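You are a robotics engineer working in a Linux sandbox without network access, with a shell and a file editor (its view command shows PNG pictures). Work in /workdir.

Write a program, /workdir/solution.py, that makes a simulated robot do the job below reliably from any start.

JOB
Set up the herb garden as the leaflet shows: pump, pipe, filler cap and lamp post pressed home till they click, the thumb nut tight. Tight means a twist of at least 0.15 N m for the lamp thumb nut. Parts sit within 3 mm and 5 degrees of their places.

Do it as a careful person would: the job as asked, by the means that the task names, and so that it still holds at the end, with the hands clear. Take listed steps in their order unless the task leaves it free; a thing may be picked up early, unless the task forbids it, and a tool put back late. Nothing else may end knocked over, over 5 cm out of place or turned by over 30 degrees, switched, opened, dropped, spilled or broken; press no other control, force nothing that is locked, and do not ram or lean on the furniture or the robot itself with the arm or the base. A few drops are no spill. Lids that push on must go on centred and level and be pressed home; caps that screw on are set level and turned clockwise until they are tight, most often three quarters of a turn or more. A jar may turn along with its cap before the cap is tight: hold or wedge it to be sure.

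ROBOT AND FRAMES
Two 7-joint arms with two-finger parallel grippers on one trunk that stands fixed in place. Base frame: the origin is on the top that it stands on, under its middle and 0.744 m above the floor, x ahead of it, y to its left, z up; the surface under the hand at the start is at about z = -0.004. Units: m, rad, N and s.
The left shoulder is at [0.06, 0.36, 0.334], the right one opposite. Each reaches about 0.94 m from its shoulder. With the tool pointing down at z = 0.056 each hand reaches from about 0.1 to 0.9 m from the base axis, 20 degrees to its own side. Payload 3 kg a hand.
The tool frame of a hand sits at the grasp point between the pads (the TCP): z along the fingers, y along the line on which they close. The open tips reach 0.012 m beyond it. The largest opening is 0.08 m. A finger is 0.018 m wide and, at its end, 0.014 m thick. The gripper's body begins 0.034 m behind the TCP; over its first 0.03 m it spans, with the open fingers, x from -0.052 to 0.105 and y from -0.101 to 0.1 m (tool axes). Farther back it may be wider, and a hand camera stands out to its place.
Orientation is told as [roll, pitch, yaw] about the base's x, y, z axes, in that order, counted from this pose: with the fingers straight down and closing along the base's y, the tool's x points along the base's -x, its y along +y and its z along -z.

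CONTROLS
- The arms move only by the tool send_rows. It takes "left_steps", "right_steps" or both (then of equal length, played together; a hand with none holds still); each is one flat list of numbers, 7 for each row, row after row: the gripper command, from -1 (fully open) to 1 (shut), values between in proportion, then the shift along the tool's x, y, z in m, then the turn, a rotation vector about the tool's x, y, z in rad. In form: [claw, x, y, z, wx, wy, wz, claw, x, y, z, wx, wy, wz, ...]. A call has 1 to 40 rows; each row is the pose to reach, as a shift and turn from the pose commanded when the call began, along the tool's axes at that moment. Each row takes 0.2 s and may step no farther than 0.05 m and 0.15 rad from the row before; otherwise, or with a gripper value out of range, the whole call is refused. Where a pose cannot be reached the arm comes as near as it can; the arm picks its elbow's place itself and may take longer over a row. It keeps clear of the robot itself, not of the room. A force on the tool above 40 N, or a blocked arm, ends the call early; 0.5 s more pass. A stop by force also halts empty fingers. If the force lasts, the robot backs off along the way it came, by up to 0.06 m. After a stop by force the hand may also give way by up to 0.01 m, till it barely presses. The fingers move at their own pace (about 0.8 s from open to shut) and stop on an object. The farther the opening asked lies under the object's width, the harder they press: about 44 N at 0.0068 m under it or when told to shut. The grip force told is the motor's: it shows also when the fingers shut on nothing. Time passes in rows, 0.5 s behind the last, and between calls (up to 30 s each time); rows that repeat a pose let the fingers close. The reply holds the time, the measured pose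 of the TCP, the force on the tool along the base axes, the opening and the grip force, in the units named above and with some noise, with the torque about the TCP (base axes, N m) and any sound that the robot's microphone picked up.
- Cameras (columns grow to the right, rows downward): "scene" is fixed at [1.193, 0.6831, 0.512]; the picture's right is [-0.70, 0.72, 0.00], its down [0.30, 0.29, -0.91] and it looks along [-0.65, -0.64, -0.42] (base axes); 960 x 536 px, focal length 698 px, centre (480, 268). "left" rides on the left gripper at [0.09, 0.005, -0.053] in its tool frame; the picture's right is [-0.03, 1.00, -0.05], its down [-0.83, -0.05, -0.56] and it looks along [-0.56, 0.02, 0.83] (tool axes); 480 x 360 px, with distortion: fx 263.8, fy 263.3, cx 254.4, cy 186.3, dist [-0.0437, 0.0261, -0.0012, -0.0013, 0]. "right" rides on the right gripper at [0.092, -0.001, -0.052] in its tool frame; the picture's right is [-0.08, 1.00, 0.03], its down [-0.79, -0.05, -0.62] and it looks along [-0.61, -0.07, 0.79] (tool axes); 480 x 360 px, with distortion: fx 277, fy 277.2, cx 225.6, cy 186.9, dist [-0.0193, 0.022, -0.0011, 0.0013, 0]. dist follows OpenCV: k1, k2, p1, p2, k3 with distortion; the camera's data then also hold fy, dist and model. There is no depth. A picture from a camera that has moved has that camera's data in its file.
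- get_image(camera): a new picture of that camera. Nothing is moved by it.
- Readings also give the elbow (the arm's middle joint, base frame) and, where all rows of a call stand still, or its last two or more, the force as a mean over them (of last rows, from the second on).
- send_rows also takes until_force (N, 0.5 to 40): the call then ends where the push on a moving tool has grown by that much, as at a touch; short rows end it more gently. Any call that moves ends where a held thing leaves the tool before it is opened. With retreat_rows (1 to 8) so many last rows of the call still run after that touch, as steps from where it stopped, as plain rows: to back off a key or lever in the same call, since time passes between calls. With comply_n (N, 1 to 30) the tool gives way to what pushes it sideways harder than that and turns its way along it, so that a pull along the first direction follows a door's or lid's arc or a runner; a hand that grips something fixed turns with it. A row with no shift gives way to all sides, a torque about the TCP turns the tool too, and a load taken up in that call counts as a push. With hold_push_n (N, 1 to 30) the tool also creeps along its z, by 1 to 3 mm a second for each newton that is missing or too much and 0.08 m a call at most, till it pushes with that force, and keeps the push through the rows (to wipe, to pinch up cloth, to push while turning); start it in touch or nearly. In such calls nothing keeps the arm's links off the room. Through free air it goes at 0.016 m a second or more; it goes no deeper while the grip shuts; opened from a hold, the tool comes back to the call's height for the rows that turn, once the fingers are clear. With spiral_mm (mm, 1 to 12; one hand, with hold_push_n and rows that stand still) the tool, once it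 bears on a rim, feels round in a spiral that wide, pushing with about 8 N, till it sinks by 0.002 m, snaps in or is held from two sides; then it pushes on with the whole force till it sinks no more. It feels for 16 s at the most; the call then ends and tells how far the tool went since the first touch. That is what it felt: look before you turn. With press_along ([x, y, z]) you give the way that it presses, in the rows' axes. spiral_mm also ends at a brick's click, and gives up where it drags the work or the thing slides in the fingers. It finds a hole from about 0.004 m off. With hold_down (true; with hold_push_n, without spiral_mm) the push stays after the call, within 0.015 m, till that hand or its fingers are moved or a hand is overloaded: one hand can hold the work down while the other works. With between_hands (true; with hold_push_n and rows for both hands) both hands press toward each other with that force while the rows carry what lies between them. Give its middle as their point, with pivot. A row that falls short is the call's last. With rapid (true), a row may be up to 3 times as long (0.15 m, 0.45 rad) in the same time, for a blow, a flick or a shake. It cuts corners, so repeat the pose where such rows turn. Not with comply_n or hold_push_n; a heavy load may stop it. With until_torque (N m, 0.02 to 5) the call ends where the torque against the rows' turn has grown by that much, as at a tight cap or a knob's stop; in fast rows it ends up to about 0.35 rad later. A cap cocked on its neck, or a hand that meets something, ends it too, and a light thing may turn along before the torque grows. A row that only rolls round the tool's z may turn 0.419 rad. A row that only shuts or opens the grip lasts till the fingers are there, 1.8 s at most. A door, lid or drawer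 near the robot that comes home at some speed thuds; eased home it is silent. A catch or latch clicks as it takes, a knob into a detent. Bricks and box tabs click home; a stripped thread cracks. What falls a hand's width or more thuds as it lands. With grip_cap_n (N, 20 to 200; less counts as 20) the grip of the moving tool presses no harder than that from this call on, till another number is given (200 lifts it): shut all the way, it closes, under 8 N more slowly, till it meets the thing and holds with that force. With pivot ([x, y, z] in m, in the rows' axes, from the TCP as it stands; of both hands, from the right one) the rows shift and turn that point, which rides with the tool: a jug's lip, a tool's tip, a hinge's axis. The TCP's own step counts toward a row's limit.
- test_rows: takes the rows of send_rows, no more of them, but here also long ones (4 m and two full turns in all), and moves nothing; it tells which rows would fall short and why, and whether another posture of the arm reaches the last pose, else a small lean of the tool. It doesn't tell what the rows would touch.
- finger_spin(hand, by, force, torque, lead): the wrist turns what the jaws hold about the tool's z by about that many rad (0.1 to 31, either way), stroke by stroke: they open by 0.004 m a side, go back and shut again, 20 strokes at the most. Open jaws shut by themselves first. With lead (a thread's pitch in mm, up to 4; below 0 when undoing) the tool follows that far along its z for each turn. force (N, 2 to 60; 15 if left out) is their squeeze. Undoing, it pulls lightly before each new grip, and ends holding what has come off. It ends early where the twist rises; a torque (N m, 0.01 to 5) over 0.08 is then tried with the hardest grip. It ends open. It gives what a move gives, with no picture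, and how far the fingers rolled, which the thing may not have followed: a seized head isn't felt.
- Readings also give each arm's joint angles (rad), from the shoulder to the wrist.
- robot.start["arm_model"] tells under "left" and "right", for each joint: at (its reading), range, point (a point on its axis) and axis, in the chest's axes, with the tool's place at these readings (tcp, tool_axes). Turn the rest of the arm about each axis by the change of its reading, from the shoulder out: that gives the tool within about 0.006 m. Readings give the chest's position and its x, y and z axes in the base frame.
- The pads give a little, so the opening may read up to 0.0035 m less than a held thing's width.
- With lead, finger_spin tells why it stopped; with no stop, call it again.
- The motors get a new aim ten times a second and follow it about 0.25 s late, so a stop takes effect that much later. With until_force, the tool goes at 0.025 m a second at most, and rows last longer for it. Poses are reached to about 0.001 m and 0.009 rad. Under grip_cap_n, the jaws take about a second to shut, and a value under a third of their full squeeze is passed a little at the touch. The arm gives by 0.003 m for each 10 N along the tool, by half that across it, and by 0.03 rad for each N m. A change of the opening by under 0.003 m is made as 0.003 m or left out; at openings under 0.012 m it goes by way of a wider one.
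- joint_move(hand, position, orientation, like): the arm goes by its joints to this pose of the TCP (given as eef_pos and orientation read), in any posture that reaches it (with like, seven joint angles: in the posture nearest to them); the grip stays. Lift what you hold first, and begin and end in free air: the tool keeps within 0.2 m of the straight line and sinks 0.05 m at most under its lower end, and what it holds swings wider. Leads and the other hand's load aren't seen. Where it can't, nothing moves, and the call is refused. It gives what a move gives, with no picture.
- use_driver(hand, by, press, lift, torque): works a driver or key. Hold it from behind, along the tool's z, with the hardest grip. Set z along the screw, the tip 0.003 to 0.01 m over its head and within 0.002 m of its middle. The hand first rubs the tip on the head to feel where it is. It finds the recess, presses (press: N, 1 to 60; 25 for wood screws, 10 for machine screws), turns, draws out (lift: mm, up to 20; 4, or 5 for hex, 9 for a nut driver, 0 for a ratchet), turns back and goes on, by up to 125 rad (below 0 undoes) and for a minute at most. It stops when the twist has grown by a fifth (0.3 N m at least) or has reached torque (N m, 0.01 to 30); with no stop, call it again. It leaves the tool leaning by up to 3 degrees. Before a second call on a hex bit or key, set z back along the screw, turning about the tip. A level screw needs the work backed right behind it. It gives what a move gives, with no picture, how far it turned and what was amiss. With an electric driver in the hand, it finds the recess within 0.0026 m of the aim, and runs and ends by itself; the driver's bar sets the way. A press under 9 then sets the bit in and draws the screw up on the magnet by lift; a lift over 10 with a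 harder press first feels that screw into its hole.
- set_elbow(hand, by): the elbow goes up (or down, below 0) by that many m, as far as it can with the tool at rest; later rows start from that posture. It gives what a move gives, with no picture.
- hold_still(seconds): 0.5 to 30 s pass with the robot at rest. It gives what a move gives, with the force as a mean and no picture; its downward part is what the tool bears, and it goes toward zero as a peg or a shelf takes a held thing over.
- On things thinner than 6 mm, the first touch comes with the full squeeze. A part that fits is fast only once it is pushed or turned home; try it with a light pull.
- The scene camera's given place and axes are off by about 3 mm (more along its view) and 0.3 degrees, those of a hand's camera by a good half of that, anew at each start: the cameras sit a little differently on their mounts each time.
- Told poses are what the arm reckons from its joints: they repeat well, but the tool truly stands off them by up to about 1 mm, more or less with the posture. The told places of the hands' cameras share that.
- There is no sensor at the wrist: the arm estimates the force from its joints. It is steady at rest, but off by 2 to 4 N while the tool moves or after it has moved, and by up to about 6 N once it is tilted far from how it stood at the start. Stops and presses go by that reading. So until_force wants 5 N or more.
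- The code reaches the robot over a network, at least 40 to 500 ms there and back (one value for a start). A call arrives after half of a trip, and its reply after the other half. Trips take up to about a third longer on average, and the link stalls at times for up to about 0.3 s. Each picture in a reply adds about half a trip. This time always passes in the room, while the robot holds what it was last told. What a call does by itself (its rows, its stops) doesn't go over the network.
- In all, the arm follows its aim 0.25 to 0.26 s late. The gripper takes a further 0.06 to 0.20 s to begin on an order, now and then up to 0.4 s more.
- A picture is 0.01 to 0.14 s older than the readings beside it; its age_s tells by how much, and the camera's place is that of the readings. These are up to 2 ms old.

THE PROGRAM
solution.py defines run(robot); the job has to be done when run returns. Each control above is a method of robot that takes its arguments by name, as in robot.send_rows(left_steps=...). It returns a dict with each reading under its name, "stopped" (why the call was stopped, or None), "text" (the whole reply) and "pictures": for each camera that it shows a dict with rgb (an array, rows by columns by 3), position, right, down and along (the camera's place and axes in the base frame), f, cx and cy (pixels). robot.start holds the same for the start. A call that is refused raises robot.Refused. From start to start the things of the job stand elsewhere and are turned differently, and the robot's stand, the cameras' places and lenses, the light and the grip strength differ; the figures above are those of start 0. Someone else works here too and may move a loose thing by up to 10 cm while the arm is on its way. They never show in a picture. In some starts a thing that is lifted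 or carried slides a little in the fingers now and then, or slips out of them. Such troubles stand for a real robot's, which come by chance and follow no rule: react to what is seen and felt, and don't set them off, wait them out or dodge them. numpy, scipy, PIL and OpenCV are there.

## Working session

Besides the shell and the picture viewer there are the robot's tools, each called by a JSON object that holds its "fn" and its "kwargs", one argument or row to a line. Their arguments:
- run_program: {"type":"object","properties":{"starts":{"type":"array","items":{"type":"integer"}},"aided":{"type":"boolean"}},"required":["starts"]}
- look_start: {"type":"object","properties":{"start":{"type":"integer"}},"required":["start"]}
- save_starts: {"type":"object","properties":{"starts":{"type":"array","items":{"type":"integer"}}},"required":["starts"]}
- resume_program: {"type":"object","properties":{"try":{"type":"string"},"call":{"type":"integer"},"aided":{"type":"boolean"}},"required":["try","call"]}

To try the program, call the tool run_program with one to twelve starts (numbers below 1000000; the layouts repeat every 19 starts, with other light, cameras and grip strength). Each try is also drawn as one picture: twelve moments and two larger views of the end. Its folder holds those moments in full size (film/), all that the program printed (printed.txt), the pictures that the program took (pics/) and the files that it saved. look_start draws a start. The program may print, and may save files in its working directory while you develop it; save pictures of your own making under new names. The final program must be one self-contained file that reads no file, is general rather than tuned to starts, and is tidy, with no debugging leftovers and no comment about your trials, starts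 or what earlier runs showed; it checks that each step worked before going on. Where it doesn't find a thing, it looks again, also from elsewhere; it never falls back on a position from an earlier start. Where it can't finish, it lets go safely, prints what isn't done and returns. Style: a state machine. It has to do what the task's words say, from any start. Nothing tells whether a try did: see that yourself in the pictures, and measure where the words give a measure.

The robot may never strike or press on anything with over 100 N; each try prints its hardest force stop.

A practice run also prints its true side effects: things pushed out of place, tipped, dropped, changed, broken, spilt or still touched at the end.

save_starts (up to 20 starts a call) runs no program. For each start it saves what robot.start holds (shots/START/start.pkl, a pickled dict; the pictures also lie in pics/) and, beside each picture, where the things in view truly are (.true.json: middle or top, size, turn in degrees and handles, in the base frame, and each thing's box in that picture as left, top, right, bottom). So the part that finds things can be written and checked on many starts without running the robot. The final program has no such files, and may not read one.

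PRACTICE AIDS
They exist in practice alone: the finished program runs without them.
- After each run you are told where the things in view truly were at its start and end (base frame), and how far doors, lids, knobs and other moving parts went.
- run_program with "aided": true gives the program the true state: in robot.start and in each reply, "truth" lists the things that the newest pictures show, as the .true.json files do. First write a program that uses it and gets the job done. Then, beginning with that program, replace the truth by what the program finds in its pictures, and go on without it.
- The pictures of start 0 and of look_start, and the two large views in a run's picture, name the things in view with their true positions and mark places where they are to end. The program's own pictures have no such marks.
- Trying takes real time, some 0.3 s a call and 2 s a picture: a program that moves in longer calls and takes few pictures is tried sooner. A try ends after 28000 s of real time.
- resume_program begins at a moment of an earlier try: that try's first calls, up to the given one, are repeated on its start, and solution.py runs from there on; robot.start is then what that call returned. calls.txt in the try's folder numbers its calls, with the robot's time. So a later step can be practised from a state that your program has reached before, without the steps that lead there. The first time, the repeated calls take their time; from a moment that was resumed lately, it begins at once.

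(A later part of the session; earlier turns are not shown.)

```bash
cd /workdir && cat src/d_bench.py src/f_grips.py
```

```text
# --------------------------------------------------------------------------
# The bench: where everything is
# --------------------------------------------------------------------------

KIT = {"tank": 1, "leaflet": 1, "deck": 1, "lamp": 1, "post": 1, "pump": 1, "pipe": 1,
       "pot": 4, "plug": 4, "dome": 4, "cap": 1, "gauge": 1, "nut": 1, "stand": 1}
WORK_AREA = (0.12, -0.72), (0.92, 0.70)
TRAY_FLOOR, TRAY_RIM = 4 * MM, 10 * MM
PERCHES = (10, 25, 45, LEDGE + DECK_THICK)  # other heights at which a fallen part is looked for (mm)


def believed(kind, score):
    """Long edges can match by chance. The glossy pipe has weak ones, but a colour of its own."""
    return score > {"tank": 0.48, "deck": 0.45, "pipe": 0.22}.get(kind, 0.36)


def overlap(a, b):
    """Whether two things claim the same room."""
    if {a.kind, b.kind} == {"gauge", "stand"}:
        return False
    for one, other in ((a, b), (b, a)):
        core = 0.7 * one.skin()[::len(one.shape.skin) // 40 + 1] + 0.3 * one.middle
        local = other.into(core)
        inside = [(local @ normals.T < offsets + 2).all(1) for normals, offsets in other.shape.solids]
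        if np.any(inside, 0).mean() > 0.2:
            return True
    return False


def find_tank_and_deck(plan):
    """The deck tells the kit's size, and the tank the table's height."""
    def best(kind, sizes, spread):
        guesses = [thing for size in sizes for ground in (-0.014, -0.004, 0.006)
                   for thing in plan.search(Thing(kind, Pose(EZ * ground), size), 1)]
        guesses.sort(key=lambda thing: -thing.score)
        return best_fit(guesses[:4], plan.views, [.01, .01, .01, 0, 0, .1, spread], coloured=True)

    deck = best("deck", (0.91, 0.955, 1.0, 1.045, 1.09), 0.03)
    tank = best("tank", [deck.size], 0)
    if min(deck.score, tank.score) < 0.5:
        raise Trouble("the tank and the deck are not to be seen")
    return tank, deck


class Bench:
    """The kit's size, the table's height, the trays and all things found so far."""

    def __init__(self):
        self.size, self.table = None, None
        self.things = []
        self.rims, self.tray_spots = np.zeros((0, 3)), np.zeros((0, 2))

    def all(self, kind, fitted=None):
        return [t for t in self.things if t.kind == kind and fitted in (None, t.fitted)]

    @property
    def tank(self):
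        return self.all("tank")[0]

    def missing(self):
        return collections.Counter(KIT) - collections.Counter(thing.kind for thing in self.besides(None))

    def besides(self, thing):
        return [t for t in self.things if t is not thing and not t.doubted]

    def set_up(self, tank, deck):
        self.size, self.table = deck.size, tank.pose.p[2]
        self.things = [tank, deck]
        self.note_openings(tank)

    def note_openings(self, thing):
        for kind, place in OPENINGS.get(thing.kind, ()):
            self.things.append(Thing(kind, Pose(thing.out(place), thing.pose.R), thing.size))
            self.things[-1].fitted = True

    def settle(self, thing, views, others, height=2 * MM):
        """Fits a thing that rests somewhere; one that lies may also slope."""
        lean = (0.05 if thing.fallen else 0.02) * (thing.pose.tilt > 0.02)
        reach = 15 * MM if thing.kind == "leaflet" else 5 * MM
        return fit(thing, views, [.01, .01, height, lean, lean, .1, 0], reach, others, coloured=True)

    def likeliest_rest(self, thing, views, others):
        """Tries the other ways, heights and slopes in which a thing could rest on the same spot."""
        def merit(guess):
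            on_narrow_side = guess.kind in SYMMETRY and abs(guess.pose.R[2, 0]) > 0.7
            afloat = guess.fallen and ramp(np.abs(self.table + floors - guess.foot).min(), 1 * MM, 4 * MM)
            return guess.score - 0.05 * on_narrow_side - 0.1 * afloat

        def best(guesses, margin=0.03):
            rival = max((self.settle(guess, views, others) for guess in guesses), key=merit)
            return rival if merit(rival) > merit(thing) + margin else thing

        ways = rests(thing.kind, thing.fallen)
        floors = np.array([0, TRAY_FLOOR, (LEDGE + DECK_THICK) * self.size * MM])
        if len(ways) > 1:
            x, y = thing.middle[:2]
            level = thing.pose.R[:, 0 if abs(thing.pose.R[2, 2]) > 0.7 else 2]
            yaws = math.atan2(level[1], level[0]) + np.arange(4) * math.pi / 2
            thing = best(resting(thing, rest, x, y, thing.foot, yaw) for rest in ways
                         for yaw in yaws[:4 if thing.kind in SYMMETRY or abs(rest[2, 2]) < 0.9 else 1])
        for slope in (0.4, 0.2, 0.1) * thing.fallen:
            thing = best(thing.at(thing.pose.shifted(aside)) for aside in circle(6) * 4 * MM)
            sloped = [thing.at(thing.pose.turned(rot(axis * slope), thing.middle)) for axis in circle(6)]
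            thing = best(sloped, 0.12 * thing.score)
        if thing.score < 0.6:
            thing = best(thing.at(thing.pose.shifted(EZ * (self.table + level - thing.foot)))
                         for level in (0, TRAY_FLOOR, TRAY_RIM))
        return thing

    def doubt(self, views):
        """Marks the loose things that these views should show but do not."""
        for thing in self.things:
            if thing.fitted or thing.kind == "leaflet":
                continue
            others = self.besides(thing)
            probe = thing.skin()[::len(thing.shape.skin) // 30 + 1]
            showing = [view for view in views if norm(view.pose.p - thing.middle) < 0.45
                       and view.sees(probe, None, others).mean() > 0.7]
            if showing:
                credit = 1 if thing.kind in SYMMETRY else 1.4  # a round thing hardly matches by chance
                thing.doubted = not (believed(thing.kind, evidence(thing, showing, others))
                                     or credit * evidence(thing, showing, others, coloured=False) > 0.8
                                     or believed(thing.kind, credit * self.settle(thing, showing, others).score))

    def search(self, plan, wanted, fallen=False):
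        """Looks for so many things of each kind."""
        known, finds = self.besides(None), []
        for kind in wanted:
            model = Thing(kind, Pose(), 1.0 if kind == "leaflet" else self.size,
                          fallen=fallen and kind in {**RESTS, **FALLS})
            grounds = [self.table + (0 if kind in ("leaflet", "tank") else TRAY_FLOOR / 2)]
            if model.fallen:
                grounds += [self.table + height * self.size * MM for height in PERCHES]
            for rest, ground in itertools.product(rests(kind, fallen), grounds):
                for guess in plan.search(resting(model, rest, 0, 0, ground), KIT[kind] + 2):
                    if guess.score > 0.05 and not any(overlap(guess, thing) for thing in known):
                        finds.append(self.settle(guess, plan.views, known))
        for find in sorted(finds, key=lambda thing: -thing.score):
            known = self.besides(None)
            if not wanted[find.kind] or find.score < 0.12 or any(overlap(find, thing) for thing in known):
                continue
            find = self.likeliest_rest(find, plan.views, known)
            if believed(find.kind, find.score):
                wanted[find.kind] -= 1
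                self.note(find)

    def note(self, find):
        """A find takes the place of the nearest doubted thing of its kind."""
        stale = [thing for thing in self.all(find.kind) if thing.doubted]
        if stale:
            thing = min(stale, key=lambda t: norm(t.middle - find.middle))
            self.move(thing, find.pose)
            thing.fallen |= find.fallen
        else:
            self.things.append(find)

    def move(self, thing, pose):
        """Notes a thing's new pose; the tank carries the fitted parts along."""
        change = pose @ thing.pose.inv()
        for rider in self.things:
            if rider.fitted and thing.kind == "tank":
                rider.pose = change @ rider.pose
        thing.pose, thing.doubted = pose, False

    def trace_trays(self, views):
        """Finds the trays where grey meets the table's warm colour. Their rims run on behind the parts."""
        loose = [thing for thing in self.things if thing.kind not in ("tank", "leaflet") and not thing.fitted]
        floors = self.table + TRAY_FLOOR, self.all("deck")[0].foot, np.median([thing.foot for thing in loose])
        self.table = np.median(floors) - TRAY_FLOOR
        cell = 2 * MM
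        xs, ys = (np.arange(low, high, cell) for low, high in zip(*WORK_AREA))
        grid = np.stack(np.meshgrid(xs, ys, [self.table + TRAY_RIM], indexing="ij"), -1)[:, :, 0]
        votes = np.zeros(grid.shape[:2], np.float32)
        for view in views:
            red, _, blue = cv2.split(view.rgb.astype(np.float32) / view.white)
            vote = 1 - 2 * ramp((red - blue) / (red + blue + 20), 0.03, 0.13)
            for thing in self.things:
                hull = cv2.convexHull(view.project(thing.skin()).astype(np.int32))
                cv2.fillConvexPoly(vote, hull, 0)
                cv2.polylines(vote, [hull], True, 0, 7)
            votes += sample(vote * view.unblocked(), view.project(grid))
        grey, wood = (cv2.morphologyEx((sign * votes > 0.5).astype(np.uint8), cv2.MORPH_OPEN, np.ones((2, 2)))
                      for sign in (1, -1))
        to_wood, to_edge = (cell * cv2.distanceTransform(mask, cv2.DIST_L2, 3) for mask in (1 - wood, grey))
        covered, outlines = grey.copy(), np.zeros_like(grey)
        for thing in loose:
            footprint = ((thing.skin()[:, :2] - WORK_AREA[0]) / cell)[:, ::-1].astype(np.int32)
            cv2.polylines(covered, [cv2.convexHull(footprint)], True, 1, 12)
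        count, labels = cv2.connectedComponents(covered * (1 - wood), connectivity=4)
        for label in range(1, count):
            cells = np.argwhere((labels == label) & (grey > 0))[:, ::-1].astype(np.int32)
            if len(cells) * cell ** 2 > 0.002:
                centre, sides, angle = cv2.minAreaRect(cells)
                corners = cv2.boxPoints((centre, np.subtract(sides, 2).tolist(), angle))
                cv2.polylines(outlines, [corners.round().astype(np.int32)], True, 1, 2)
        self.rims = grid[np.where(np.abs(votes) > 0.5, (grey > 0) & (to_wood < 7 * MM), outlines > 0)]
        central = np.abs(grid[..., :2] - (0.53, 0)) < (0.2, 0.5)
        inner = ((to_wood > 35 * MM) & (to_edge > 4 * MM) & central.all(-1))[::6, ::6]
        self.tray_spots = grid[::6, ::6][inner][:, :2]

    def free_spots(self, nearest):
        """The roomiest spots on the trays, given a search tree of the obstacles."""
        chosen = []
        for spot in self.tray_spots[np.argsort(-nearest.query(self.tray_spots)[0])]:
            if len(chosen) < 16 and all(norm(spot - other) > 0.04 for other in chosen):
                chosen.append(spot)
        return chosen

    def obstacles(self, *without):
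        """The highest points of everything on the bench, a few mm apart."""
        points = np.vstack([t.skin() for t in self.things if t not in without] + [self.rims])
        points = points[np.argsort(-points[:, 2])]
        _, highest = np.unique(np.round(points[:, :2] / (3 * MM)) @ (1, 1e4), return_index=True)
        return points[highest]


# --------------------------------------------------------------------------
# Grips
# --------------------------------------------------------------------------

# A grip's style tells what it is good for: to fit the part, to pass it to the other hand,
# to right it, or only to shift it.
Grip = collections.namedtuple("Grip", "pose width style cost")
Choice = collections.namedtuple("Choice", "cost arm grip tool opening use")

# From above: where the fingertips come (x, y, z), and the width across x and across y.
# None: it cannot be taken that way. A single width: it is round there.
TOP_HOLDS = {
    "pump": ((0, 0, PUMP_TOP + 0.3), 9.2), "pipe": ((0, 0, 29), 11.6),
    "deck": ((0, 17.3, 10), (None, 9.5)), "pot": ((0, 0, 43.6), 37.8),
    "plug": ((0, 0, 48.5), 25.8), "dome": ((0, 0, 17), 47.2),
    "cap": ((0, 0, 11.5), 34.2), "gauge": ((0, 0, 62.5), 24.4),
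    "post": ((0, 0, SHOULDER + 1), (14.3, 12.2)), "lamp": ((0, -30, 3), (24.4, None)),
    "nut": ((0, 0, 4.5), 27.6),
}

# The same from below, for a part that lies upside down.
FOOT_HOLDS = {
    "deck": ((0, -22.3, 9), (26.5, None)), "pot": ((0, 0, 16), 32.2), "plug": ((0, 0, 14), 23.6),
    "dome": ((0, 0, 16), 47.2), "cap": ((0, 0, 17.5), 34.2), "lamp": ((0, -62, 14), (24.4, None)),
    "nut": ((0, 0, 12.5), 27.6),
}

# From the side: the heights at which the fingers may close, the best first, with the widths there.
SIDE_HOLDS = {
    "pump": [(17, (44.8, 36.8))],
    "pipe": [(6, 19.2), (30, 11.6)],
    "post": [(z, (22.4, 16.3)) for z in (90, 110, 70, 130, 50, 143, 30, 10, 158)] + [(178, (14.3, 12.2))],
    "pot": [(18, 33.6), (8, 32.2)],
    "plug": [(24, 24.3), (12, 23.8), (48, 25.4)],
    "gauge": [(38, 17.2), (20, 17.2), (64, 24.4)],
    "dome": [(24, 47.2)], "cap": [(15, 34.2)], "nut": [(9, 27.6)],
}

# A squat part on its side drops onto its foot when it is put down turned by this much.
RIGHTING = {"dome": 0.95, "cap": 0.75, "nut": 0.7}

PITCHES = (0, 0.25, -0.25, 0.5, -0.5)
GENTLE, FIRM = 20, 200
SQUEEZE = collections.defaultdict(lambda: FIRM, pot=GENTLE, dome=GENTLE, gauge=GENTLE)
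SPONGE_PINCH = 7 * MM
# How much the fingers open to let go. The sponge can cling to a pad till its pot strips it off.
RELEASE = collections.defaultdict(lambda: 6.5 * MM, plug=28 * MM)


def spins(width):
    """The turns about a part's z that the fingers may have, each with the width then."""
    if np.isscalar(width):
        return [(angle, width) for angle in np.arange(24) * math.pi / 12]
    return [(k * math.pi / 2, width[1 - k % 2]) for k in range(4) if width[1 - k % 2]]


def grips_of(part, pitches):
    if 0.7 < part.pose.tilt < 2.5:
        return side_grips(part, pitches)
    return end_grips(part, pitches, "top" if part.pose.tilt < 1 else "foot")


def end_grips(part, pitches, end):
    holds, facing = (TOP_HOLDS, UPRIGHT) if end == "top" else (FOOT_HOLDS, OVERTURNED)
    tips, widths = holds.get(part.kind, (None, (None, None)))
    for (spin, width), pitch in itertools.product(spins(widths), pitches):
        if part.kind == "lamp" and math.sin(spin) > 0:
            continue  # its bar would blind the camera
        lift = TIPS * math.cos(pitch) + 9 * MM * abs(math.sin(pitch))
        pose = Pose(np.array(tips) * part.size * MM, facing) @ Pose(EZ * lift, downward(spin, pitch))
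        style = "fit" if end == "top" else "shift" if pitch else "pass"
        yield Grip(pose, width * part.size * MM, style, 8 * abs(pitch))


def side_grips(part, pitches):
    """Grips on a lying part. With the camera toward its foot, the other hand can take its top."""
    scale, down = part.size * MM, -part.pose.R[2]
    across = unit(np.cross(EZ, down))
    for rank, (height, widths) in enumerate(SIDE_HOLDS.get(part.kind, ())):
        closing, width, flat = across, widths, not np.isscalar(widths)
        if flat:
            closing, width = across.round(), widths[np.abs(across).argmax()]
        free_top = TOP_HOLDS[part.kind][0][2] - height > 20
        for sign, pitch in itertools.product((1, -1), pitches):
            style = "pass" if sign > 0 and free_top else "shift"
            if part.kind in RIGHTING and sign < 0 and not pitch:
                style = "right"
            for pose, cost in depths(part, EZ * height * scale, sign * closing, pitch, -4 * MM * flat):
                yield Grip(pose, width * scale, style, cost + rank / 2)
    length = part.shape.bounds[1, 2] * scale
    if length < 0.066:
        for sign, aside, pitch in itertools.product((1, -1), (0, -4 * MM, 4 * MM, -7 * MM, 7 * MM), pitches):
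            for pose, cost in depths(part, EZ * length / 2 + aside * across, sign * EZ, pitch, -2 * MM):
                yield Grip(pose, length, "shift", cost + 3 + abs(aside) / MM)


def depths(part, centre, closing, pitch, least):
    """A grip at several depths, with their costs. The tips come at least so far under its centre."""
    camera = unit(np.cross(closing, -part.pose.R[2]))
    centred = Pose(centre, np.c_[camera, closing, np.cross(camera, closing)] @ rot(EY * pitch))
    tips = TIPS * math.cos(pitch) + 9 * MM * abs(math.sin(pitch))
    least += 6 * MM * abs(pitch)
    deepest = min(part.pose.out(centre)[2] - part.foot - 1 * MM, tips)
    for under in np.arange(deepest, least, -max(1 * MM, (deepest - least) / 10)):
        yield (centred.shifted(part.pose.R[2] * (tips - under)),
               8 * abs(pitch) + 20 * ramp(under - least, 8 * MM, 0) ** 2)


def lowest_of_hand(tool):
    boxes = np.array(HAND_BOXES) * MM * tool.R[2]
    return tool.p[2] + boxes.min(1).sum(1).min()


def crowding(tool, opening, obstacles, closing=False):
    """The cost of a pose that leaves the hand little room."""
    gaps = room(tool, opening, obstacles, closing=closing)
    if gaps.min() < 0.5 * MM or gaps[:len(HAND_BOXES)].min() < 2 * MM:
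        return math.inf
    return 5 * (ramp(gaps, 8 * MM, 0) ** 2).sum()


def seated_poses(kind, seat):
    """All poses in which a part looks the same in its seat."""
    period = SYMMETRY.get(kind, math.pi / 12)
    return [seat @ Pose(R=rot(EZ * angle)) for angle in np.arange(0, 6.2, period)]
```

```bash
cd /workdir && cat src/e_arm.py; cat dev/verdict.py; cat dev/rv.py; cat dev/hooks.py
```

```text
# --------------------------------------------------------------------------
# One arm
# --------------------------------------------------------------------------

WIDE_OPEN = 0.08
TIPS = 12 * MM
AMPLE = 30 * MM
UPPER_ARM, FOREARM, WRIST_OFFSET, WRIST_TO_TOOL = 0.3266, 0.3928, 0.088, 0.21


def room(tool, opening, points, load=None, closing=False):
    """How far each piece of the hand, its load or the way of its closing fingers stays from the points."""
    half = opening / MM / 2
    inner = 0 if closing else half
    boxes = list(HAND_BOXES)
    for thick, end in ((15, TIPS / MM), (22, -6), (27, -15)):
        boxes += [((-10, inner, -36), (10, half + thick, end)), ((-10, -half - thick, -36), (10, -inner, end))]
    boxes = np.array(boxes) * MM
    if load:
        boxes = np.vstack([boxes, [[load.skin().min(0), load.skin().max(0)]]])
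    local = tool.into(points[np.abs(points[:, :2] - tool.p[:2]).max(1) < 0.24]).astype(np.float32)
    gaps = np.full(len(boxes), AMPLE)
    for index, (low, high) in enumerate(boxes):
        near = local[local[:, 2] < high[2] + AMPLE]
        gap = np.maximum(np.maximum(low - near, near - high), 0)
        if not load and high[2] == TIPS:
            gap[:, 2] *= 3  # the tips feel their way down, so they need less room below
        gaps[index] = math.sqrt((gap ** 2).sum(1).min(initial=AMPLE ** 2))
    return gaps


def eased(steps):
    """Shares of a way of so many full steps, with a gentle start and end."""
    count = int(steps) + 3
    speeds = np.minimum(np.minimum(np.arange(1, count + 1), np.arange(count, 0, -1)), 3)
    return np.cumsum(speeds) / speeds.sum()


class Arm:
    """Moves, grips and looks with one hand. Its load is a thing placed in the tool frame."""

    def __init__(self, robot, side):
        self.robot, self.side = robot, side
        self.sign = 1 if side == "left" else -1
        self.shoulder = np.array([0.06, 0.36 * self.sign, 0.334])
        self.home = Pose((0.44, 0.58 * self.sign, 0.31), downward(0))
        self.claw, self.load = -1.0, None
        self.snaps, self.clicks = 0, 0  # catches heard to take, and those less the ones heard to pop
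        self.read(robot.start)
        self.aim, self.aim_trust, self.easy_joints = self.pose, 1, self.joints
        self.mount = self.pose.inv() @ camera_pose(robot.start["pictures"][side])
        self.true_mount, self.white = self.mount, np.ones(3, np.float32)

    def read(self, reply):
        key = self.side + "_"
        axes = Rotation.from_euler("xyz", reply[key + "orientation"]).as_matrix() @ FINGERS_DOWN
        self.pose = Pose(reply[key + "eef_pos"], axes)
        self.width, self.squeeze = reply[key + "gripper_width"], reply[key + "grip_force"]
        self.joints, self.elbow = reply[key + "joint angles"], reply[key + "elbow"]
        heard = str(reply.get("heard"))
        self.snaps += heard.count("snap")
        self.clicks += heard.count("snap") - heard.count("pop")
        return reply

    # Seeing

    def picture(self):
        return self.robot.get_image(camera=self.side)["pictures"][self.side]

    def view(self, picture):
        view = View(picture)
        tool = view.pose @ self.mount.inv()
        view.pose, view.white = tool @ self.true_mount, self.white
        view.tool = tool
        view.blockers = [Thing("fingers", tool, 1, fingers_shape(self.width))]
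        if self.load:
            view.blockers.append(self.load.at(tool @ self.load.pose))
        return view

    def look(self):
        return self.view(self.picture())

    def calibrate(self, pictures):
        """Finds the camera's true place and its white from the open fingers in the pictures."""
        view = View({**pictures[0], "rgb": np.mean([picture["rgb"] for picture in pictures], 0)})
        view.pose = self.mount
        shape, fits = fingers_shape(WIDE_OPEN), []
        shape.solids = []
        for offset in sorted(itertools.product(np.linspace(-5, 5, 5) * MM, repeat=3), key=norm):
            fits.append(fit(Thing("fingers", Pose(offset), 1, shape), [view], [.003] * 3 + [0] * 4, 3 * MM))
            if len(fits) >= 7 and max(f.score for f in fits) > 0.72:
                break
        fingers = max(fits, key=lambda f: f.score)
        if fingers.score > 0.55:
            spots = fingers.out(np.vstack([points for _, points in shape.spots]))
            white = np.median(sample(view.rgb.astype(np.float32), view.project(spots)[None])[0], 0)
            self.true_mount, self.white = self.mount.shifted(-fingers.pose.p), white / white.mean()

    def calibrate_tilt(self, tank, pictures):
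        """Tilts the camera about the fingers till two pictures from opposite sides agree on the tank."""
        views = [self.view(picture) for picture in pictures]
        first, second = (fit(tank, [view], [.003, .003, 0, 0, 0, .02, 0], 3 * MM) for view in views)
        error = (first.pose.p - second.pose.p) / 2 @ views[0].tool.R
        if min(first.score, second.score) > 0.6 and norm(error) < 3.5 * MM:
            rim = views[0].tool.into(tank.out(EZ * RIM))
            self.true_mount = self.true_mount.turned(between(rim + error, rim), np.zeros(3))

    # Reach

    def polar(self, tool):
        """Bearing, radius, height, lean (two numbers) and the wrist's twist from its middle."""
        x, y, _ = tool.p - self.shoulder
        bearing = math.atan2(y, x)
        axes = rot(-EZ * bearing) @ tool.R
        lean = between(-EZ, axes[:, 2])
        twist = wrap(Pose(R=lean.T @ axes).yaw + self.sign * math.pi / 4)
        return np.r_[bearing, math.hypot(x, y), tool.p[2], rotvec(lean)[:2], twist]

    def from_polar(self, polar):
        bearing, radius, height, lean_x, lean_y, twist = polar
        turn = rot(EZ * bearing)
        place = self.shoulder * (1, 1, 0) + turn @ (radius, 0, height)
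        return Pose(place, turn @ rot((lean_x, lean_y, 0)) @ downward(twist - self.sign * math.pi / 4))

    def forearm(self, tool):
        """The forearm with the elbow up: z from the wrist to the elbow, y to the side where it bulges."""
        flange, along = tool.back(WRIST_TO_TOOL).p, tool.R[:, 2]
        hinge = unit(np.cross(along, (flange - self.shoulder) * (1, 1, 0)))
        wrist = flange - WRIST_OFFSET * np.cross(hinge, along)
        stretch, inward = norm(self.shoulder - wrist), unit(self.shoulder - wrist)
        rise = math.acos(min((FOREARM ** 2 + stretch ** 2 - UPPER_ARM ** 2) / (2 * FOREARM * stretch), 1))
        side = unit(np.cross(EZ, inward))
        upward = rot(-side * rise) @ inward
        return Pose(wrist, np.c_[np.cross(side, upward), side, upward])

    def forearm_room(self, tool, points):
        forearm = self.forearm(tool)
        x, y, z = forearm.into(points[points[:, 2] > forearm.p[2] - 0.1]).T
        radial, sideways = np.hypot(x, np.minimum(z, 0)) - 0.065, np.maximum(y - 0.135, -0.065 - y)
        return np.hypot(np.maximum(radial, 0), np.maximum(sideways, 0)).min(initial=AMPLE)

    def stretch(self, tool):
        return norm(self.forearm(tool).p - self.shoulder)

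    def sag(self):
        """How far the elbow stands under its highest place."""
        highest = self.forearm(self.pose).out(EZ * FOREARM)[2]
        return float(highest - self.elbow[2]) if self.pose.R[2, 2] < -0.85 else 0.0

    def strain(self, tool, obstacles):
        """The cost of a pose that is near the arm's limits, near the other arm or tight for the forearm."""
        stretch, twist = self.stretch(tool), abs(self.polar(tool)[5])
        across, gap = -self.sign * tool.p[1], self.forearm_room(tool, obstacles)
        bent_back = -tool.R[:, 2] @ self.forearm(tool).R[:, 0]
        if not 0.16 < stretch < 0.712 or twist > 2.8 or bent_back > 0.28 or across > 0.32 or gap < 5 * MM:
            return math.inf
        return (6 * ramp(stretch, 0.24, 0.16) ** 2 + 4 * ramp(stretch, 0.66, 0.712) ** 2
                + 3 * ramp(twist, 2.3, 2.8) ** 2 + 0.1 * twist + 2 * max(stretch - 0.4, 0)
                + 4 * ramp(bent_back, 0.1, 0.28) + 10 * ramp(across, 0.12, 0.32) + 10 * ramp(gap, AMPLE, 0))

    def reaches(self, *poses):
        start, end = self.polar(self.aim), self.polar(poses[0])
        way = [self.from_polar(start + share * (end - start)) for share in np.linspace(0.2, 1, 5)]
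        reply = self.robot.test_rows(**self.rows(way + list(poses[1:])))
        return "every row is in reach" in reply["text"]

    # Moving

    def rows(self, poses):
        numbers, turn = [], np.zeros(3)
        for pose in poses:
            step = self.aim.inv() @ pose
            short = rotvec(step.R)
            turn = min((short, short - 2 * math.pi * unit(short)), key=lambda way: norm(way - turn))
            numbers += [float(number) for number in (self.claw, *step.p, *turn)]
        return {self.side + "_steps": numbers}

    def send(self, poses, **options):
        """Plays rows and keeps track of the commanded pose, from which the next ones count."""
        reply = self.read(self.robot.send_rows(**self.rows(poses), **options))
        if reply["stopped"] or "hold_push_n" in options or norm(poses[-1].p - self.pose.p) > 3 * MM:
            self.aim, self.aim_trust = self.pose, 0
        elif poses[-1] is not self.aim:
            self.aim_trust = min(self.aim_trust + 1, 4)
            self.aim = poses[-1].towards(self.pose, 0 if "until_force" in options else 1 / self.aim_trust)
        if self.load and (self.width < 3 * MM or self.squeeze < 0.5):
            kind, self.load = self.load.kind, None
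            raise Trouble(f"the {kind} has slipped out")
        return reply

    def follow(self, poses):
        """Moves through free air."""
        for first in range(0, len(poses), 40):
            part = poses[first:first + 40]
            stopped = self.send(part, rapid=True)["stopped"]
            if stopped or norm(self.pose.p - part[-1].p) > 0.012:
                raise Trouble(f"the {self.side} hand fell short: {stopped or 'out of reach'}")

    def move(self, goal):
        """Goes straight to a pose."""
        steps = max(norm(goal.p - self.aim.p) / 0.04, self.aim.angle_to(goal) / 0.15)
        self.follow([self.aim.towards(goal, share) for share in eased(steps)])

    def rise(self, height):
        self.move(self.aim.shifted(EZ * height))

    def draw_back(self):
        """Leaves the work, toward the shoulder if the arm is too stretched for the straight way."""
        try:
            self.move(self.aim.shifted(EZ * 0.07) if self.load else self.aim.back(0.07))
        except Trouble:
            self.move(self.aim.shifted(0.04 * EZ + 0.04 * unit(self.shoulder - self.aim.p)))

    def travel(self, goal, obstacles):
        """Goes up, across at a height that is clear of the obstacles, and down to a pose."""
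        if self.sag() > 0.08 and self.aim.p[2] < 0.3 and norm((goal.p - self.aim.p)[:2]) > 0.07:
            self.rise(0.33 - self.aim.p[2])
        self.lift_elbow()
        start, end = self.polar(self.aim), self.polar(goal)
        for height in max(start[2], end[2]) + np.arange(0, 0.4, 0.015):
            up, over = self.raised(start, height), self.raised(end, height)
            way = map(self.from_polar, np.linspace(up, over, 2 * int(self.length(up, over)) + 2))
            if all(min(*room(tool, self.width, obstacles, self.load), self.forearm_room(tool, obstacles)) > 0.02
                   for tool in way):
                break
        legs = [(a, b) for a, b in ((start, up), (up, over), (over, end)) if self.length(a, b) > 0.01]
        self.follow([self.from_polar(a + share * (b - a)) for a, b in legs
                     for share in eased(self.length(a, b))] or [goal])

    def raised(self, polar, height):
        """A polar pose at another height, drawn in if the arm is too short for it there."""
        polar = np.r_[polar[:2], height, polar[3:]]
        polar[1] -= 1.2 * max(self.stretch(self.from_polar(polar)) - 0.712, 0)
        return polar

    def lift_elbow(self):
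        """Undoes a sagging or wound-up posture."""
        if max(map(abs, self.joints[:3])) > 2.3 and self.pose.p[2] > 0.3:
            self.joint_move(self.home.shifted(EZ * 0.12), self.easy_joints)
        if self.sag() > (0.03 if self.pose.R[2, 2] < -0.95 else 0.08):
            self.read(self.robot.set_elbow(hand=self.side, by=self.sag()))
            self.aim_trust = 0

    def length(self, a, b):
        """The rows that it takes from one polar pose to another."""
        change = b - a
        way = norm((change[0] * max(a[1], b[1]), change[1], change[2]))
        turn = norm((change[3], change[4], change[0] + change[5]))
        return max(way / 0.08, turn / 0.3) * (1.4 if self.load else 1)

    def feel(self, goal, step=4 * MM, force=6):
        """Goes straight toward a pose and tells whether it touched something on the way."""
        count = min(int(norm(goal.p - self.aim.p) / step) + 1, 40)
        way = [self.aim.towards(goal, (row + 1) / count) for row in range(count)]
        reply = self.send(way, until_force=force)
        touched = "force" in (reply["stopped"] or "")
        if not touched and (reply["stopped"] or "out of reach" in reply["text"] and norm(self.pose.p - goal.p) > 3 * MM):
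            raise Trouble(f"the {self.side} hand fell short: {reply['stopped'] or 'out of reach'}")
        return touched

    def press(self, force):
        """Pushes straight down with a force, and eases off again."""
        self.feel(self.pose.shifted(-EZ * (force / 2 + 10) * MM), 1 * MM, force)

    def bear_down(self, force):
        """Keeps pushing down with a force, feeling round a little, till it sinks no more."""
        down = [float(number) for number in -self.pose.R[2]]
        self.send([self.aim] * 5, hold_push_n=force, spiral_mm=1, press_along=down)
        self.relax()

    def relax(self):
        """Makes the measured pose the commanded one."""
        self.joint_move(self.pose, self.joints)

    def joint_move(self, goal, like):
        turn = Rotation.from_matrix(goal.R @ FINGERS_DOWN).as_euler("xyz")
        try:
            self.read(self.robot.joint_move(hand=self.side, position=goal.p.tolist(), orientation=turn.tolist(),
                                            like=like))
            self.aim, self.aim_trust = goal, 4
        except self.robot.Refused:
            self.aim, self.aim_trust = self.pose, 0

    # Gripping

    def set_opening(self, opening):
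        """Takes effect with the next move."""
        self.claw = 1 - 2 * min(opening, WIDE_OPEN) / WIDE_OPEN

    def shut(self, force, opening=0.0):
        self.set_opening(opening)
        self.send([self.aim] * 2, grip_cap_n=force)

    def screw(self, angle, torque):
        """Turns what is between the fingers. Tells how far, and whether the torque was reached."""
        self.load = None
        reply = self.read(self.robot.finger_spin(hand=self.side, by=float(angle), torque=torque,
                                                 lead=math.copysign(THREAD_PITCH, angle)))
        self.set_opening(self.width)
        self.relax()
        return math.copysign(reply["fingers rolled"], angle), "torque asked" in (reply["stopped"] or "")

    def let_go(self, extra=9 * MM):
        self.set_opening(self.width + extra)
        self.load = None
        self.send([self.aim] * 2)


# python3 dev/verdict.py 039 : errors of the parts against their places, from the last truth
import sys,glob,json,math,numpy as np
for f in sorted(glob.glob(f'/workdir/runs/{sys.argv[1]}_*/truth.jsonl')):
    T=json.loads(open(f).readlines()[-1])[1]; g=lambda n:[t for t in T if n in t['name']]
    tk=g('tank')[0]; s=max(tk['size'][:2])/.2815; a=math.radians(tk['yaw']); R=np.array([[math.cos(a),-math.sin(a),0],[math.sin(a),math.cos(a),0],[0,0,1]])
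    o=np.array(tk['centre'])-R@(0,.0152*s,.0401*s); L=lambda t:(np.array(t['centre'])-o)@R*1e3
    H=[(k*63.1,-22.3) for k in(-1.5,-.5,.5,1.5)]
    N={'deck':[(0,0,84.8)],'pot':[(*h,62.3) for h in H],'plug':[(*h,71.3) for h in H],'dome':[(*h,98) for h in H],'gauge':[(-106.9,32.6,57.3)],'lamp':[(0,25.1,223.2)]}
    out=[]
    for k,P in N.items():
        e=[min((L(t)-np.array(p)*s for p in P),key=np.linalg.norm) for t in g(k)]
        out.append(f"{k} {max(map(np.linalg.norm,e)):.1f}/{max(t.get('tilt',0) for t in g(k)):.0f}" if e else k+' -')
    print(f.split('/')[3],'|'.join(out),'lamp',e[0].round(1) if e else '','yaw',g('lamp')[0]['yaw']-tk['yaw'] if e else '')
# helpers: load job state + views of a run
import sys,glob,json,os,time; sys.path.insert(0,'/workdir')
src=''.join(open(f).read() for f in sorted(glob.glob('/workdir/src/*.py')))+open('/workdir/dev/hooks.py').read()
exec(compile(src,'sol','exec'),globals())
exec(open('/workdir/dev/env.py').read().split("np.set_printoptions",1)[1].split('\n',1)[1],globals())
from PIL import Image
np.set_printoptions(precision=2,suppress=True,linewidth=160)
def job(run,pat):
    u=_U(open(sorted(glob.glob(f'/workdir/runs/{run}/st/{pat}*'))[0],'rb')); u.robot=None; j=u.load()
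    for a in j.arms:
        if 'mount_error' in a.__dict__: a.true_mount=a.mount.shifted(a.mount_error)
    return j
def pics(run):
    calls=[l.split() for l in open(f'/workdir/runs/{run}/log.txt') if ' look ' in l]
    fs=[f for f in sorted(glob.glob(f'/workdir/runs/{run}/pics/*.png'),key=lambda f:int(os.path.basename(f).split('_')[0])) if 'scene' not in f][-len(calls):]
    return {int(c[0]):(c[2],f) for c,f in zip(calls,fs)}
def view(run,n,j,width=None):
    side,f=pics(run)[n]; arm=j.arms[side=='right']; arm.load=None
    if width: arm.width=width*MM
    return arm.view(loadpic(f))
def ov(run,name,size=(600,450)): return cv2.resize(np.array(Image.open(sorted(glob.glob(f'/workdir/runs/{run}/ov/{name}*'))[-1])),size,interpolation=cv2.INTER_AREA)
def pic(run,n,size=(480,360)):
    P=pics(run); return cv2.resize(np.array(Image.open(P[min(k for k in P if k>=n)][1]).convert('RGB')),size)
def film(run,k=-1,box=None): return np.array(Image.open(sorted(glob.glob(f'/workdir/runs/{run}/film/*.png'))[k]).convert('RGB').crop(box))
def truth(run,upto=10**9):
    T=[t for n,t in map(json.loads,open(f'/workdir/runs/{run}/truth.jsonl')) if n<=upto]; return T
def fk(side,q):
    import pickle
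    m=pickle.load(open('/workdir/shots/0/start.pkl','rb'))['arm_model'][side]; T=Pose((0,0,.334)); out=[]
    for a,p,ax,x in zip(m['at'],m['point'],m['axis'],q):
        out.append((T.out(p),T.R@ax)); T=T@Pose().turned(rot(np.array(ax)*(x-a)),np.array(p))
    return out,T.out(m['tcp'])


# ======================= development hooks (not in the final file) =======================
import sys as _sys, types as _types, pickle as _pickle, os as _os, time as _time, json as _json, traceback as _tb
_G=globals(); Thing.fallen=False; Shape.hollow=False; Shape.underside=None
class _P(_pickle.Pickler):
    def persistent_id(s,o):
        if isinstance(o,_Robot): return ('robot',)
        if isinstance(o,Shape):
            for k,v in SHAPES.items():
                if v is o: return ('shape',k)
        if isinstance(o,Step): return ('step',o.kind)
        if isinstance(o,State): return ('state',o.value)
        if isinstance(o,type) and _G.get(o.__name__) is o: return ('cls',o.__name__)
class _U(_pickle.Unpickler):
    def persistent_load(s,i):
        return {'robot':lambda:s.robot,'shape':lambda:SHAPES[i[1]],'step':lambda:[t for t in STEPS if t.kind==i[1]][0],'state':lambda:State(i[1]),'cls':lambda:_G[i[1]]}[i[0]]()
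_L=[None,0]
def _log(*a):
    if _L[0]: print(*a,file=_L[0],flush=True)
def _f(v,k=1,d=1): return '('+','.join(f'{x*k:.{d}f}' for x in v)+')'
class _Robot:
    def __init__(s,r): s._r=r; s.start=r.start; s.Refused=r.Refused; s.n=0; s.clock=r.start.get('clock',0); s.truth=None
    def __getattr__(s,name):
        fn=getattr(s._r,name)
        def call(**kw):
            s.n+=1; r=fn(**kw); s.clock=r.get('clock',s.clock); s.truth=r.get('truth',s.truth)
            if name=='get_image':
                _log(f'  {s.n} look',kw['camera'])
                if 'truth' in r: print(_json.dumps([s.n,r['truth']],default=str),file=open('truth.jsonl','a'))
                return r
            side=kw.get('hand') or ('left' if 'left_steps' in kw else 'right')
            opt={k:v for k,v in kw.items() if not k.endswith('steps') and k not in('rapid','press_along','hand','position','orientation','like')}
            extra=[l for l in r['text'].split('\n') if not l.startswith(('clock','left_','right_','chest','left joints','right joints','truth','stops so far'))]
            if name=='test_rows':
                if 'every row' not in r['text']: _log(f'  {s.n} test',r['text'][:160])
                return r
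            _log(f"  {s.n} t{s.clock:.0f} {side[0].upper()}{'' if name=='send_rows' else name} n{len(kw.get(side+'_steps',[]))//7} {opt or ''} p{_f(r[side+'_eef_pos'],1e3)} F{_f(r[side+'_contact_force'],1,0)} w{r[side+'_gripper_width']*1e3:.1f} g{r[side+'_grip_force']:.2g}",*(['>>']+extra if extra else []))
            return r
        return call
def _overlay(thing,views,others,name):
    ims=[]
    for v in views[-2:]:
        im=cv2.resize(v.rgb,None,fx=2,fy=2,interpolation=cv2.INTER_CUBIC)
        for q in v.edges_of(thing,others)[1]: cv2.circle(im,tuple(np.round(((q+.5)*2-.5)*4).astype(int).tolist()),4,(255,0,255),-1,cv2.LINE_AA,2)
        cv2.putText(im,f'{name} {thing.score:.2f}',(5,25),0,.8,(0,255,0),2); ims.append(im)
    cv2.imwrite(f'ov/{name}.jpg',ims[-1][...,::-1])
def _hook(robot):
    fit0=fit
    def fit_(thing,views,spread,reach=6*MM,others=(),holder=None,**kw):
        r=fit0(thing,views,spread,reach,others,holder,**kw)
        st=[f.name for f in _tb.extract_stack()]
        if not ({'search','find_tank_and_deck','calibrate','doubt','likeliest_rest','best_fit'}&set(st) and 'calibrate_tilt' not in st) and not (st[-2]=='measure_load' and reach>7*MM and r.score<_L[1]+.12):
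            if reach<7*MM: _L[1]=r.score
            fr=holder or Pose(thing.pose.p if thing.fitted else thing.middle); ch=r.pose@thing.pose.inv()
            _log(f'    fit {st[-2].replace("<genexpr>","host")} {thing.kind} s{r.score:.2f} d{_f((ch.out(fr.p)-fr.p)@fr.R,1e3)} a{_f(rotvec(ch.R)@fr.R,57.3)} -> p{_f(r.pose.p,1e3)} tilt{r.pose.tilt*57.3:.1f}')
            _overlay(r,views,others,f'{robot.n:04d}_{thing.kind}'+('b' if reach>7*MM else ''))
        return r
    _G['fit']=fit_
    best0=best_fit
    def best_(guesses,views,spread,reach=6*MM,others=(),**kw):
        r=best0(guesses,views,spread,reach,others,**kw)
        _log(f'    fit best {r.kind} s{r.score:.2f} d{_f(r.pose.p-np.mean([g.pose.p for g in guesses],0),1e3)} -> p{_f(r.pose.p,1e3)} tilt{r.pose.tilt*57.3:.1f}'); _overlay(r,views,others,f'{robot.n:04d}_{r.kind}')
        return r
    _G['best_fit']=best_
def run(robot):
    robot=_Robot(robot); _L[0]=open('log.txt','w'); _os.makedirs('ov',exist_ok=True); _os.makedirs('st',exist_ok=True); _hook(robot)
    cfg=_json.load(open('/workdir/dev/cfg.json'))
    if robot.clock>0:
        u=_U(open(cfg['resume'],'rb')); u.robot=robot; job=u.load(); robot.n=int(_os.path.basename(cfg['resume'])[:4])
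        for a in job.arms: a.__dict__.setdefault('easy_joints',[0.1,-0.1,0.05,2.2,0,1.0,0.2]); a.__dict__.setdefault('snaps',0); a.__dict__.setdefault('clicks',0); a.read({**robot.start,'heard':None})
        job.__dict__.setdefault('failures',[]); job.__dict__.setdefault('cleared',[])
    else: job=Job(robot)
    t0=_time.time()
    for s in State:
        if hasattr(job,s.value):
            def wrap_(s=s,fn=getattr(Job,s.value)):
                def go(job):
                    kind=job.step.kind if job.todo else '-'
                    if s is State.CHOOSE and kind==cfg.get('stop'): return State.END
                    if s is State.RECOVER and cfg.get('halt'):
                        cfg['halt']-=1
                        if not cfg['halt']: return State.END
                    _P(open(f'st/{robot.n:04d}_{s.value}_{kind}.pkl','wb')).dump(job)
                    _log(f'{s.value.upper()} {kind} call {robot.n} t{robot.clock:.0f} wall{_time.time()-t0:.0f}')
                    if s is State.GRASP:
                        c=job.choice; tool=job.part.pose@c.grip.pose; _log(f'    choice {c.arm.side} cost{c.cost:.1f} {c.use.value} w{c.grip.width*1e3:.1f} open{c.opening*1e3:.0f} gc{c.grip.cost:.1f} tool{_f(tool.p,1e3)} polar{_f(c.arm.polar(tool),1,2)}')
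                    if s is State.INSERT: _log(f'    seated{_f(job.seated.p,1e3)} polar{_f(job.arm.polar(job.seated),1,2)} seat{_f(job.seat(job.host).p,1e3)}')
                    try: nxt=fn(job)
                    except (Trouble,robot.Refused) as e: _log('!! TROUBLE',e); raise
                    if s is State.SURVEY: _log(f'    size {job.bench.size:.3f} table {job.bench.table*1e3:.1f} missing {dict(job.bench.missing())}',*[_f(a.true_mount.p-a.mount.p,1e3)+_f(rotvec(a.mount.R.T@a.true_mount.R),57.3,2) for a in job.arms])
                    if s is State.SEEK: _log(f'    missing {dict(job.lost())} fallen',*[f'{t.kind}{_f(t.middle,1e3,0)}tilt{t.pose.tilt*57.3:.0f} s{t.score:.2f}' for t in job.bench.things if t.fallen and not t.fitted and not t.doubted])
                    return nxt
                return go
            setattr(Job,s.value,wrap_())
    job.run()
    _P(open(f'st/{robot.n:04d}_end.pkl','wb')).dump(job)
```

```bash
cd /workdir && cat tmp/t.py; cat dev/env.py; cat dev/ed.py; cat dev/exp.sh; cat dev/sum.sh; cat dev/log.sh; ls runs | tail -40; df -h . | tail -1; python3 dev/verdict.py 039; head -c 1500 runs/039_start76/truth.jsonl
```

```text
exec(open('/workdir/dev/rv.py').read())
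import re
rows=[]
for f in sorted(glob.glob('/workdir/runs/039_*/truth.jsonl')):
    r=f.split('/')[3]; A=[json.loads(l) for l in open(f)]
    for st in sorted(glob.glob(f'/workdir/runs/{r}/st/*check_pot*')):
        n=int(os.path.basename(st)[:4]); j=job(r,os.path.basename(st)); R=j.arm.pose.R; seat=j.seat(j.host).p
        def near(T,name,p): return min((np.array(t['centre']) for t in T if name in t['name']),key=lambda c:norm((c-p)[:2]))
        def hole(T):
            d=[t for t in T if 'deck' in t['name']][0]; s=max(d['size'][:2])/.2672
            return min((np.array(d['centre'])+rot(EZ*j.bench.tank.pose.yaw)@(x,y,0)*s*1e-3 for x,y in POT_HOLES),key=lambda c:norm((c-seat)[:2]))
        Tb=[t for k,t in A if k<=n][-1]; Ta=[t for k,t in A if k>n][0]; Te=A[-1][1]
        nd=int(os.path.basename(sorted(glob.glob(f'/workdir/runs/{r}/st/*choose_dome*'))[0])[:4]); Tp=[t for k,t in A if k<=nd][-1]
        e=[((near(T,'pot',seat)-hole(T))@R)[:2]*1e3 for T in (Tb,Ta,Tp,Te)]
        rows.append(np.r_[((seat-hole(Ta))@R)[:2]*1e3,((j.arm.pose.p-j.seated.p)@R)[:2]*1e3,np.ravel(e)]); print(r[9:],j.arm.side[0],rows[-1].round(1))
rows=np.array(rows); print('seat-hole, drift, hover, placed, plugged, end'); print(rows.mean(0),rows.std(0),sep='\n')
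import glob,pickle,sys,json,time
from PIL import Image
for _f in sorted(glob.glob('/workdir/src/*.py')):
    exec(compile(open(_f).read(),_f,'exec'),globals())
np.set_printoptions(precision=4,suppress=True,linewidth=160)
def draw(view,things,k=3,crop=None,others=(),size=None):
    im=cv2.resize(view.rgb,None,fx=k,fy=k,interpolation=cv2.INTER_CUBIC); allp=[]
    for t in things:
        l,p,n=view.edges_of(t,[o for o in others if o is not t]); allp.append(p)
        for q in p: cv2.circle(im,tuple(np.round(((q+.5)*k-.5)*4).astype(int).tolist()),4,(255,0,255),-1,cv2.LINE_AA,2)
    if size:
        p=np.vstack(allp); c=((p.min(0)+p.max(0))/2*k) if len(p) else np.array([240,180])*k
        if crop is not None: c=view.project(np.array(crop))*k
        im=cv2.getRectSubPix(im,size,(float(int(c[0]))+.5,float(int(c[1]))+.5))
    return im
def sheet(ims,cols,out='/workdir/tmp/m.png'):
    h=max(i.shape[0] for i in ims);w=max(i.shape[1] for i in ims)
    W=np.zeros((h*((len(ims)+cols-1)//cols),w*cols,3),np.uint8)
    for k,i in enumerate(ims): W[(k//cols)*h:(k//cols)*h+i.shape[0],(k%cols)*w:(k%cols)*w+i.shape[1]]=i
    Image.fromarray(W).save(out)
def loadpic(f):
    d=json.load(open(f[:-4]+'.json')); d['rgb']=np.array(Image.open(f).convert('RGB')); return d
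def ray(v,uv):
    K=np.array([[v.focal[0],0,v.centre[0]],[0,v.focal[1],v.centre[1]],[0,0,1]])
    n=cv2.undistortPoints(np.array(uv,float).reshape(-1,1,2),K,v.dist).ravel()
    return unit(v.pose.R@np.r_[n,1])
def tri(obs):
    A=0;b=0
    for v,uv in obs:
        r=ray(v,uv); M=np.eye(3)-np.outer(r,r); A=A+M; b=b+M@v.pose.p
    return np.linalg.solve(A,b)
import glob
def rep(name,a,b,n=1):
    f=glob.glob(f'/workdir/src/{name}*.py')[0] if '/' not in name else name; s=open(f).read()
    assert s.count(a)>=1 and (n!=1 or s.count(a)==1),(f,s.count(a),a[:80])
    open(f,'w').write(s.replace(a,b))
def between(name,a,b,new):
    f=glob.glob(f'/workdir/src/{name}*.py')[0] if '/' not in name else name; s=open(f).read()
    i=s.index(a); j=s.index(b,i+1) if b else len(s)
    open(f,'w').write(s[:i]+new+s[j:])
#!/bin/bash
# dev/exp.sh state.pkl script.py : solution = dev build whose job runs script's exp(job)
cd /workdir; echo "{\"resume\":\"$1\"}" > dev/cfg.json
(cat src/*.py; sed 's/^    job.run()/    exp(job)/' dev/hooks.py; cat $2) > solution.py
#!/bin/bash
# dev/sum.sh 025 : one block per try
for d in /workdir/runs/$1_start*; do f=$d/log.txt; echo "== $(basename $d) $(grep -E '^[A-Z]' $f | tail -1) | spirals $(grep -c spiral_mm $f) aside $(grep -c ^SET_ASIDE $f) elbow $(grep -c set_elbow $f) snaps $(grep -c 'heard: snap' $f)"; awk '/^[A-Z]/{st=$1" "$2" "$4} /^!!/{print "   ",st,$0} /heard: [^s]/{print "   ",st,$0} /missing \{[^}]/{print "   ",st,$0}' $f | cut -c1-200 | head -${2:-8}; done
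#!/bin/bash
# dev/log.sh RUN from-regex [to-regex]
awk -v a="$2" -v b="${3:-ZZZZ}" '$0~a{on=1} on&&$0~b{exit} on' /workdir/runs/$1/log.txt | grep -v ' look ' | sed -e 's/; the commanded pose.*//' -e 's/the force on the tool changed by as much as was asked/touch/' -e "s/'//g" -e 's/ (\(left\|right\) hand)//' -e 's/the \(left\|right\) tool went since the first touch/went/' -e 's/-0\.0\([,)]\)/0\1/g' -e 's/\([(,]\)0\.0\([,)]\)/\10\2/g' -e 's/\([(,]\)0\.0\([,)]\)/\10\2/g' -e 's/ tilt0.0//' -e 's/measure_//' -e 's/until_force/uf/'
029_start37
029_start40
029_start42
029_start48
029_start50
030_start35
031_start21
031_start22
031_start24
031_start52
031_start54
031_start56
031_start61
031_start67
032_start44
032_start45
032_start46
032_start47
032_start49
032_start51
032_start73
032_start75
033_start47
034_start47
035_start47
036_start45
037_start51
038_start47
039_start76
039_start77
039_start78
039_start79
039_start80
039_start81
039_start83
039_start86
039_start88
039_start89
039_start90
039_start92
/dev/vda        252G   18G   64G  22% /
039_start76 deck 1.7/0|pot 2.3/0|plug 2.2/0|dome 2.9/0|gauge 1.9/0|lamp 0.9/0 lamp [-0.4 -0.1  0.8] yaw -1.0
039_start77 deck 0.5/0|pot 1.9/0|plug 2.7/0|dome 2.2/0|gauge 1.3/0|lamp 1.5/0 lamp [-1.1  0.6  0.8] yaw -1.0
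039_start78 deck 0.7/0|pot 2.6/0|plug 2.6/0|dome 3.5/0|gauge 0.4/0|lamp 1.5/0 lamp [-1.5 -0.4 -0. ] yaw -2.0
039_start79 deck 0.8/0|pot 2.3/0|plug 2.6/0|dome 1.9/0|gauge 0.9/0|lamp 0.6/0 lamp [-0.2  0.5  0.1] yaw -2.0
039_start80 deck 0.7/0|pot 1.5/0|plug 1.5/0|dome 1.5/0|gauge 2.6/0|lamp 0.7/0 lamp [-0.7  0.  -0.1] yaw -1.0
039_start81 deck 0.9/0|pot 1.9/0|plug 1.9/0|dome 2.9/0|gauge 0.8/0|lamp 1.4/0 lamp [-1.1  0.8  0.2] yaw -1.0
039_start83 deck 0.6/0|pot 1.8/0|plug 1.7/0|dome 1.8/0|gauge 1.1/0|lamp 0.9/0 lamp [-0.1  0.9  0.2] yaw -1.0
039_start86 deck 399.0/0|pot 272.8/0|plug 213.3/0|dome 241.4/0|gauge 470.6/0|lamp 424.5/0 lamp [ 341.  -128.8 -217.6] yaw -273.0
039_start88 deck 0.6/0|pot 2.6/0|plug 2.6/0|dome 3.3/0|gauge 1.6/0|lamp 0.5/0 lamp [-0.5 -0.1 -0. ] yaw 0.0
039_start89 deck 1.3/0|pot 2.8/0|plug 2.8/0|dome 3.2/0|gauge 2.0/0|lamp 1.3/0 lamp [-1.1 -0.2  0.8] yaw -1.0
039_start90 deck 0.5/0|pot 2.4/0|plug 2.5/0|dome 3.3/0|gauge 1.4/0|lamp 422.5/0 lamp [ 362.6   -1.  -216.9] yaw -263.0
039_start92 deck 0.3/0|pot 2.4/0|plug 2.5/0|dome 2.3/0|gauge 0.7/0|lamp 1.5/0 lamp [-0.8  0.7  1. ] yaw -2.0
[3, [{"name": "herb garden tank", "centre": [0.446, 0.039, 0.038], "size": [0.294, 0.166, 0.084], "yaw": -81.0, "tilt": 0, "foot_top_z": [-0.004, 0.08]}, {"name": "planting deck", "centre": [0.511, -0.349, 0.015], "size": [0.279, 0.119, 0.03], "yaw": 2.0, "tilt": 0, "foot_top_z": [0.0, 0.03]}, {"name": "net pot", "centre": [0.626, -0.209, 0.026], "size": [0.052, 0.05, 0.052], "yaw": -99.0, "tilt": 0, "foot_top_z": [0.0, 0.052]}, {"name": "seed plug", "centre": [0.609, -0.155, 0.031], "corners": [[0.616, -0.169, 0.062], [0.625, -0.158, 0.062], [0.602, -0.14, 0.062], [0.593, -0.152, 0.062]], "top_z": 0.062}, {"name": "sprouting dome", "centre": [0.636, -0.079, 0.02], "size":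 [0.049, 0.049, 0.039], "yaw": 59.0, "tilt": 0, "foot_top_z": [0.0, 0.039]}, {"name": "net pot", "centre": [0.461, -0.246, 0.026], "size": [0.052, 0.05, 0.052], "yaw": -8.0, "tilt": 0, "foot_top_z": [0.0, 0.052]}, {"name": "seed plug", "centre": [0.522, -0.172, 0.031], "corners": [[0.523, -0.188, 0.062], [0.535, -0.162, 0.062], [0.521, -0.155, 0.062], [0.509, -0.181, 0.062]], "top_z": 0.062}, {"name": "sprouting dome", "centre": [0.383, -0.234, 0.019], "size": [0.049, 0.049, 0.039], "yaw": 83.0, "tilt": 0, "foot_top_z": [0.0, 0.039]}, {"name": "net pot", "centre": [0.56, -0.221, 0.026], "size": [0.052, 0.05, 0.052], "yaw": 150.0, "tilt": 0, "foot_top_z": [0.0, 0.052]}, {"name": "seed plug", "centre": [0.48, -0.154, 0.031], "corners": [[0.482, -0.171, 0.062], [0.492, -0.144, 0.062], [0.479, -0.139, 0.062], [0
```

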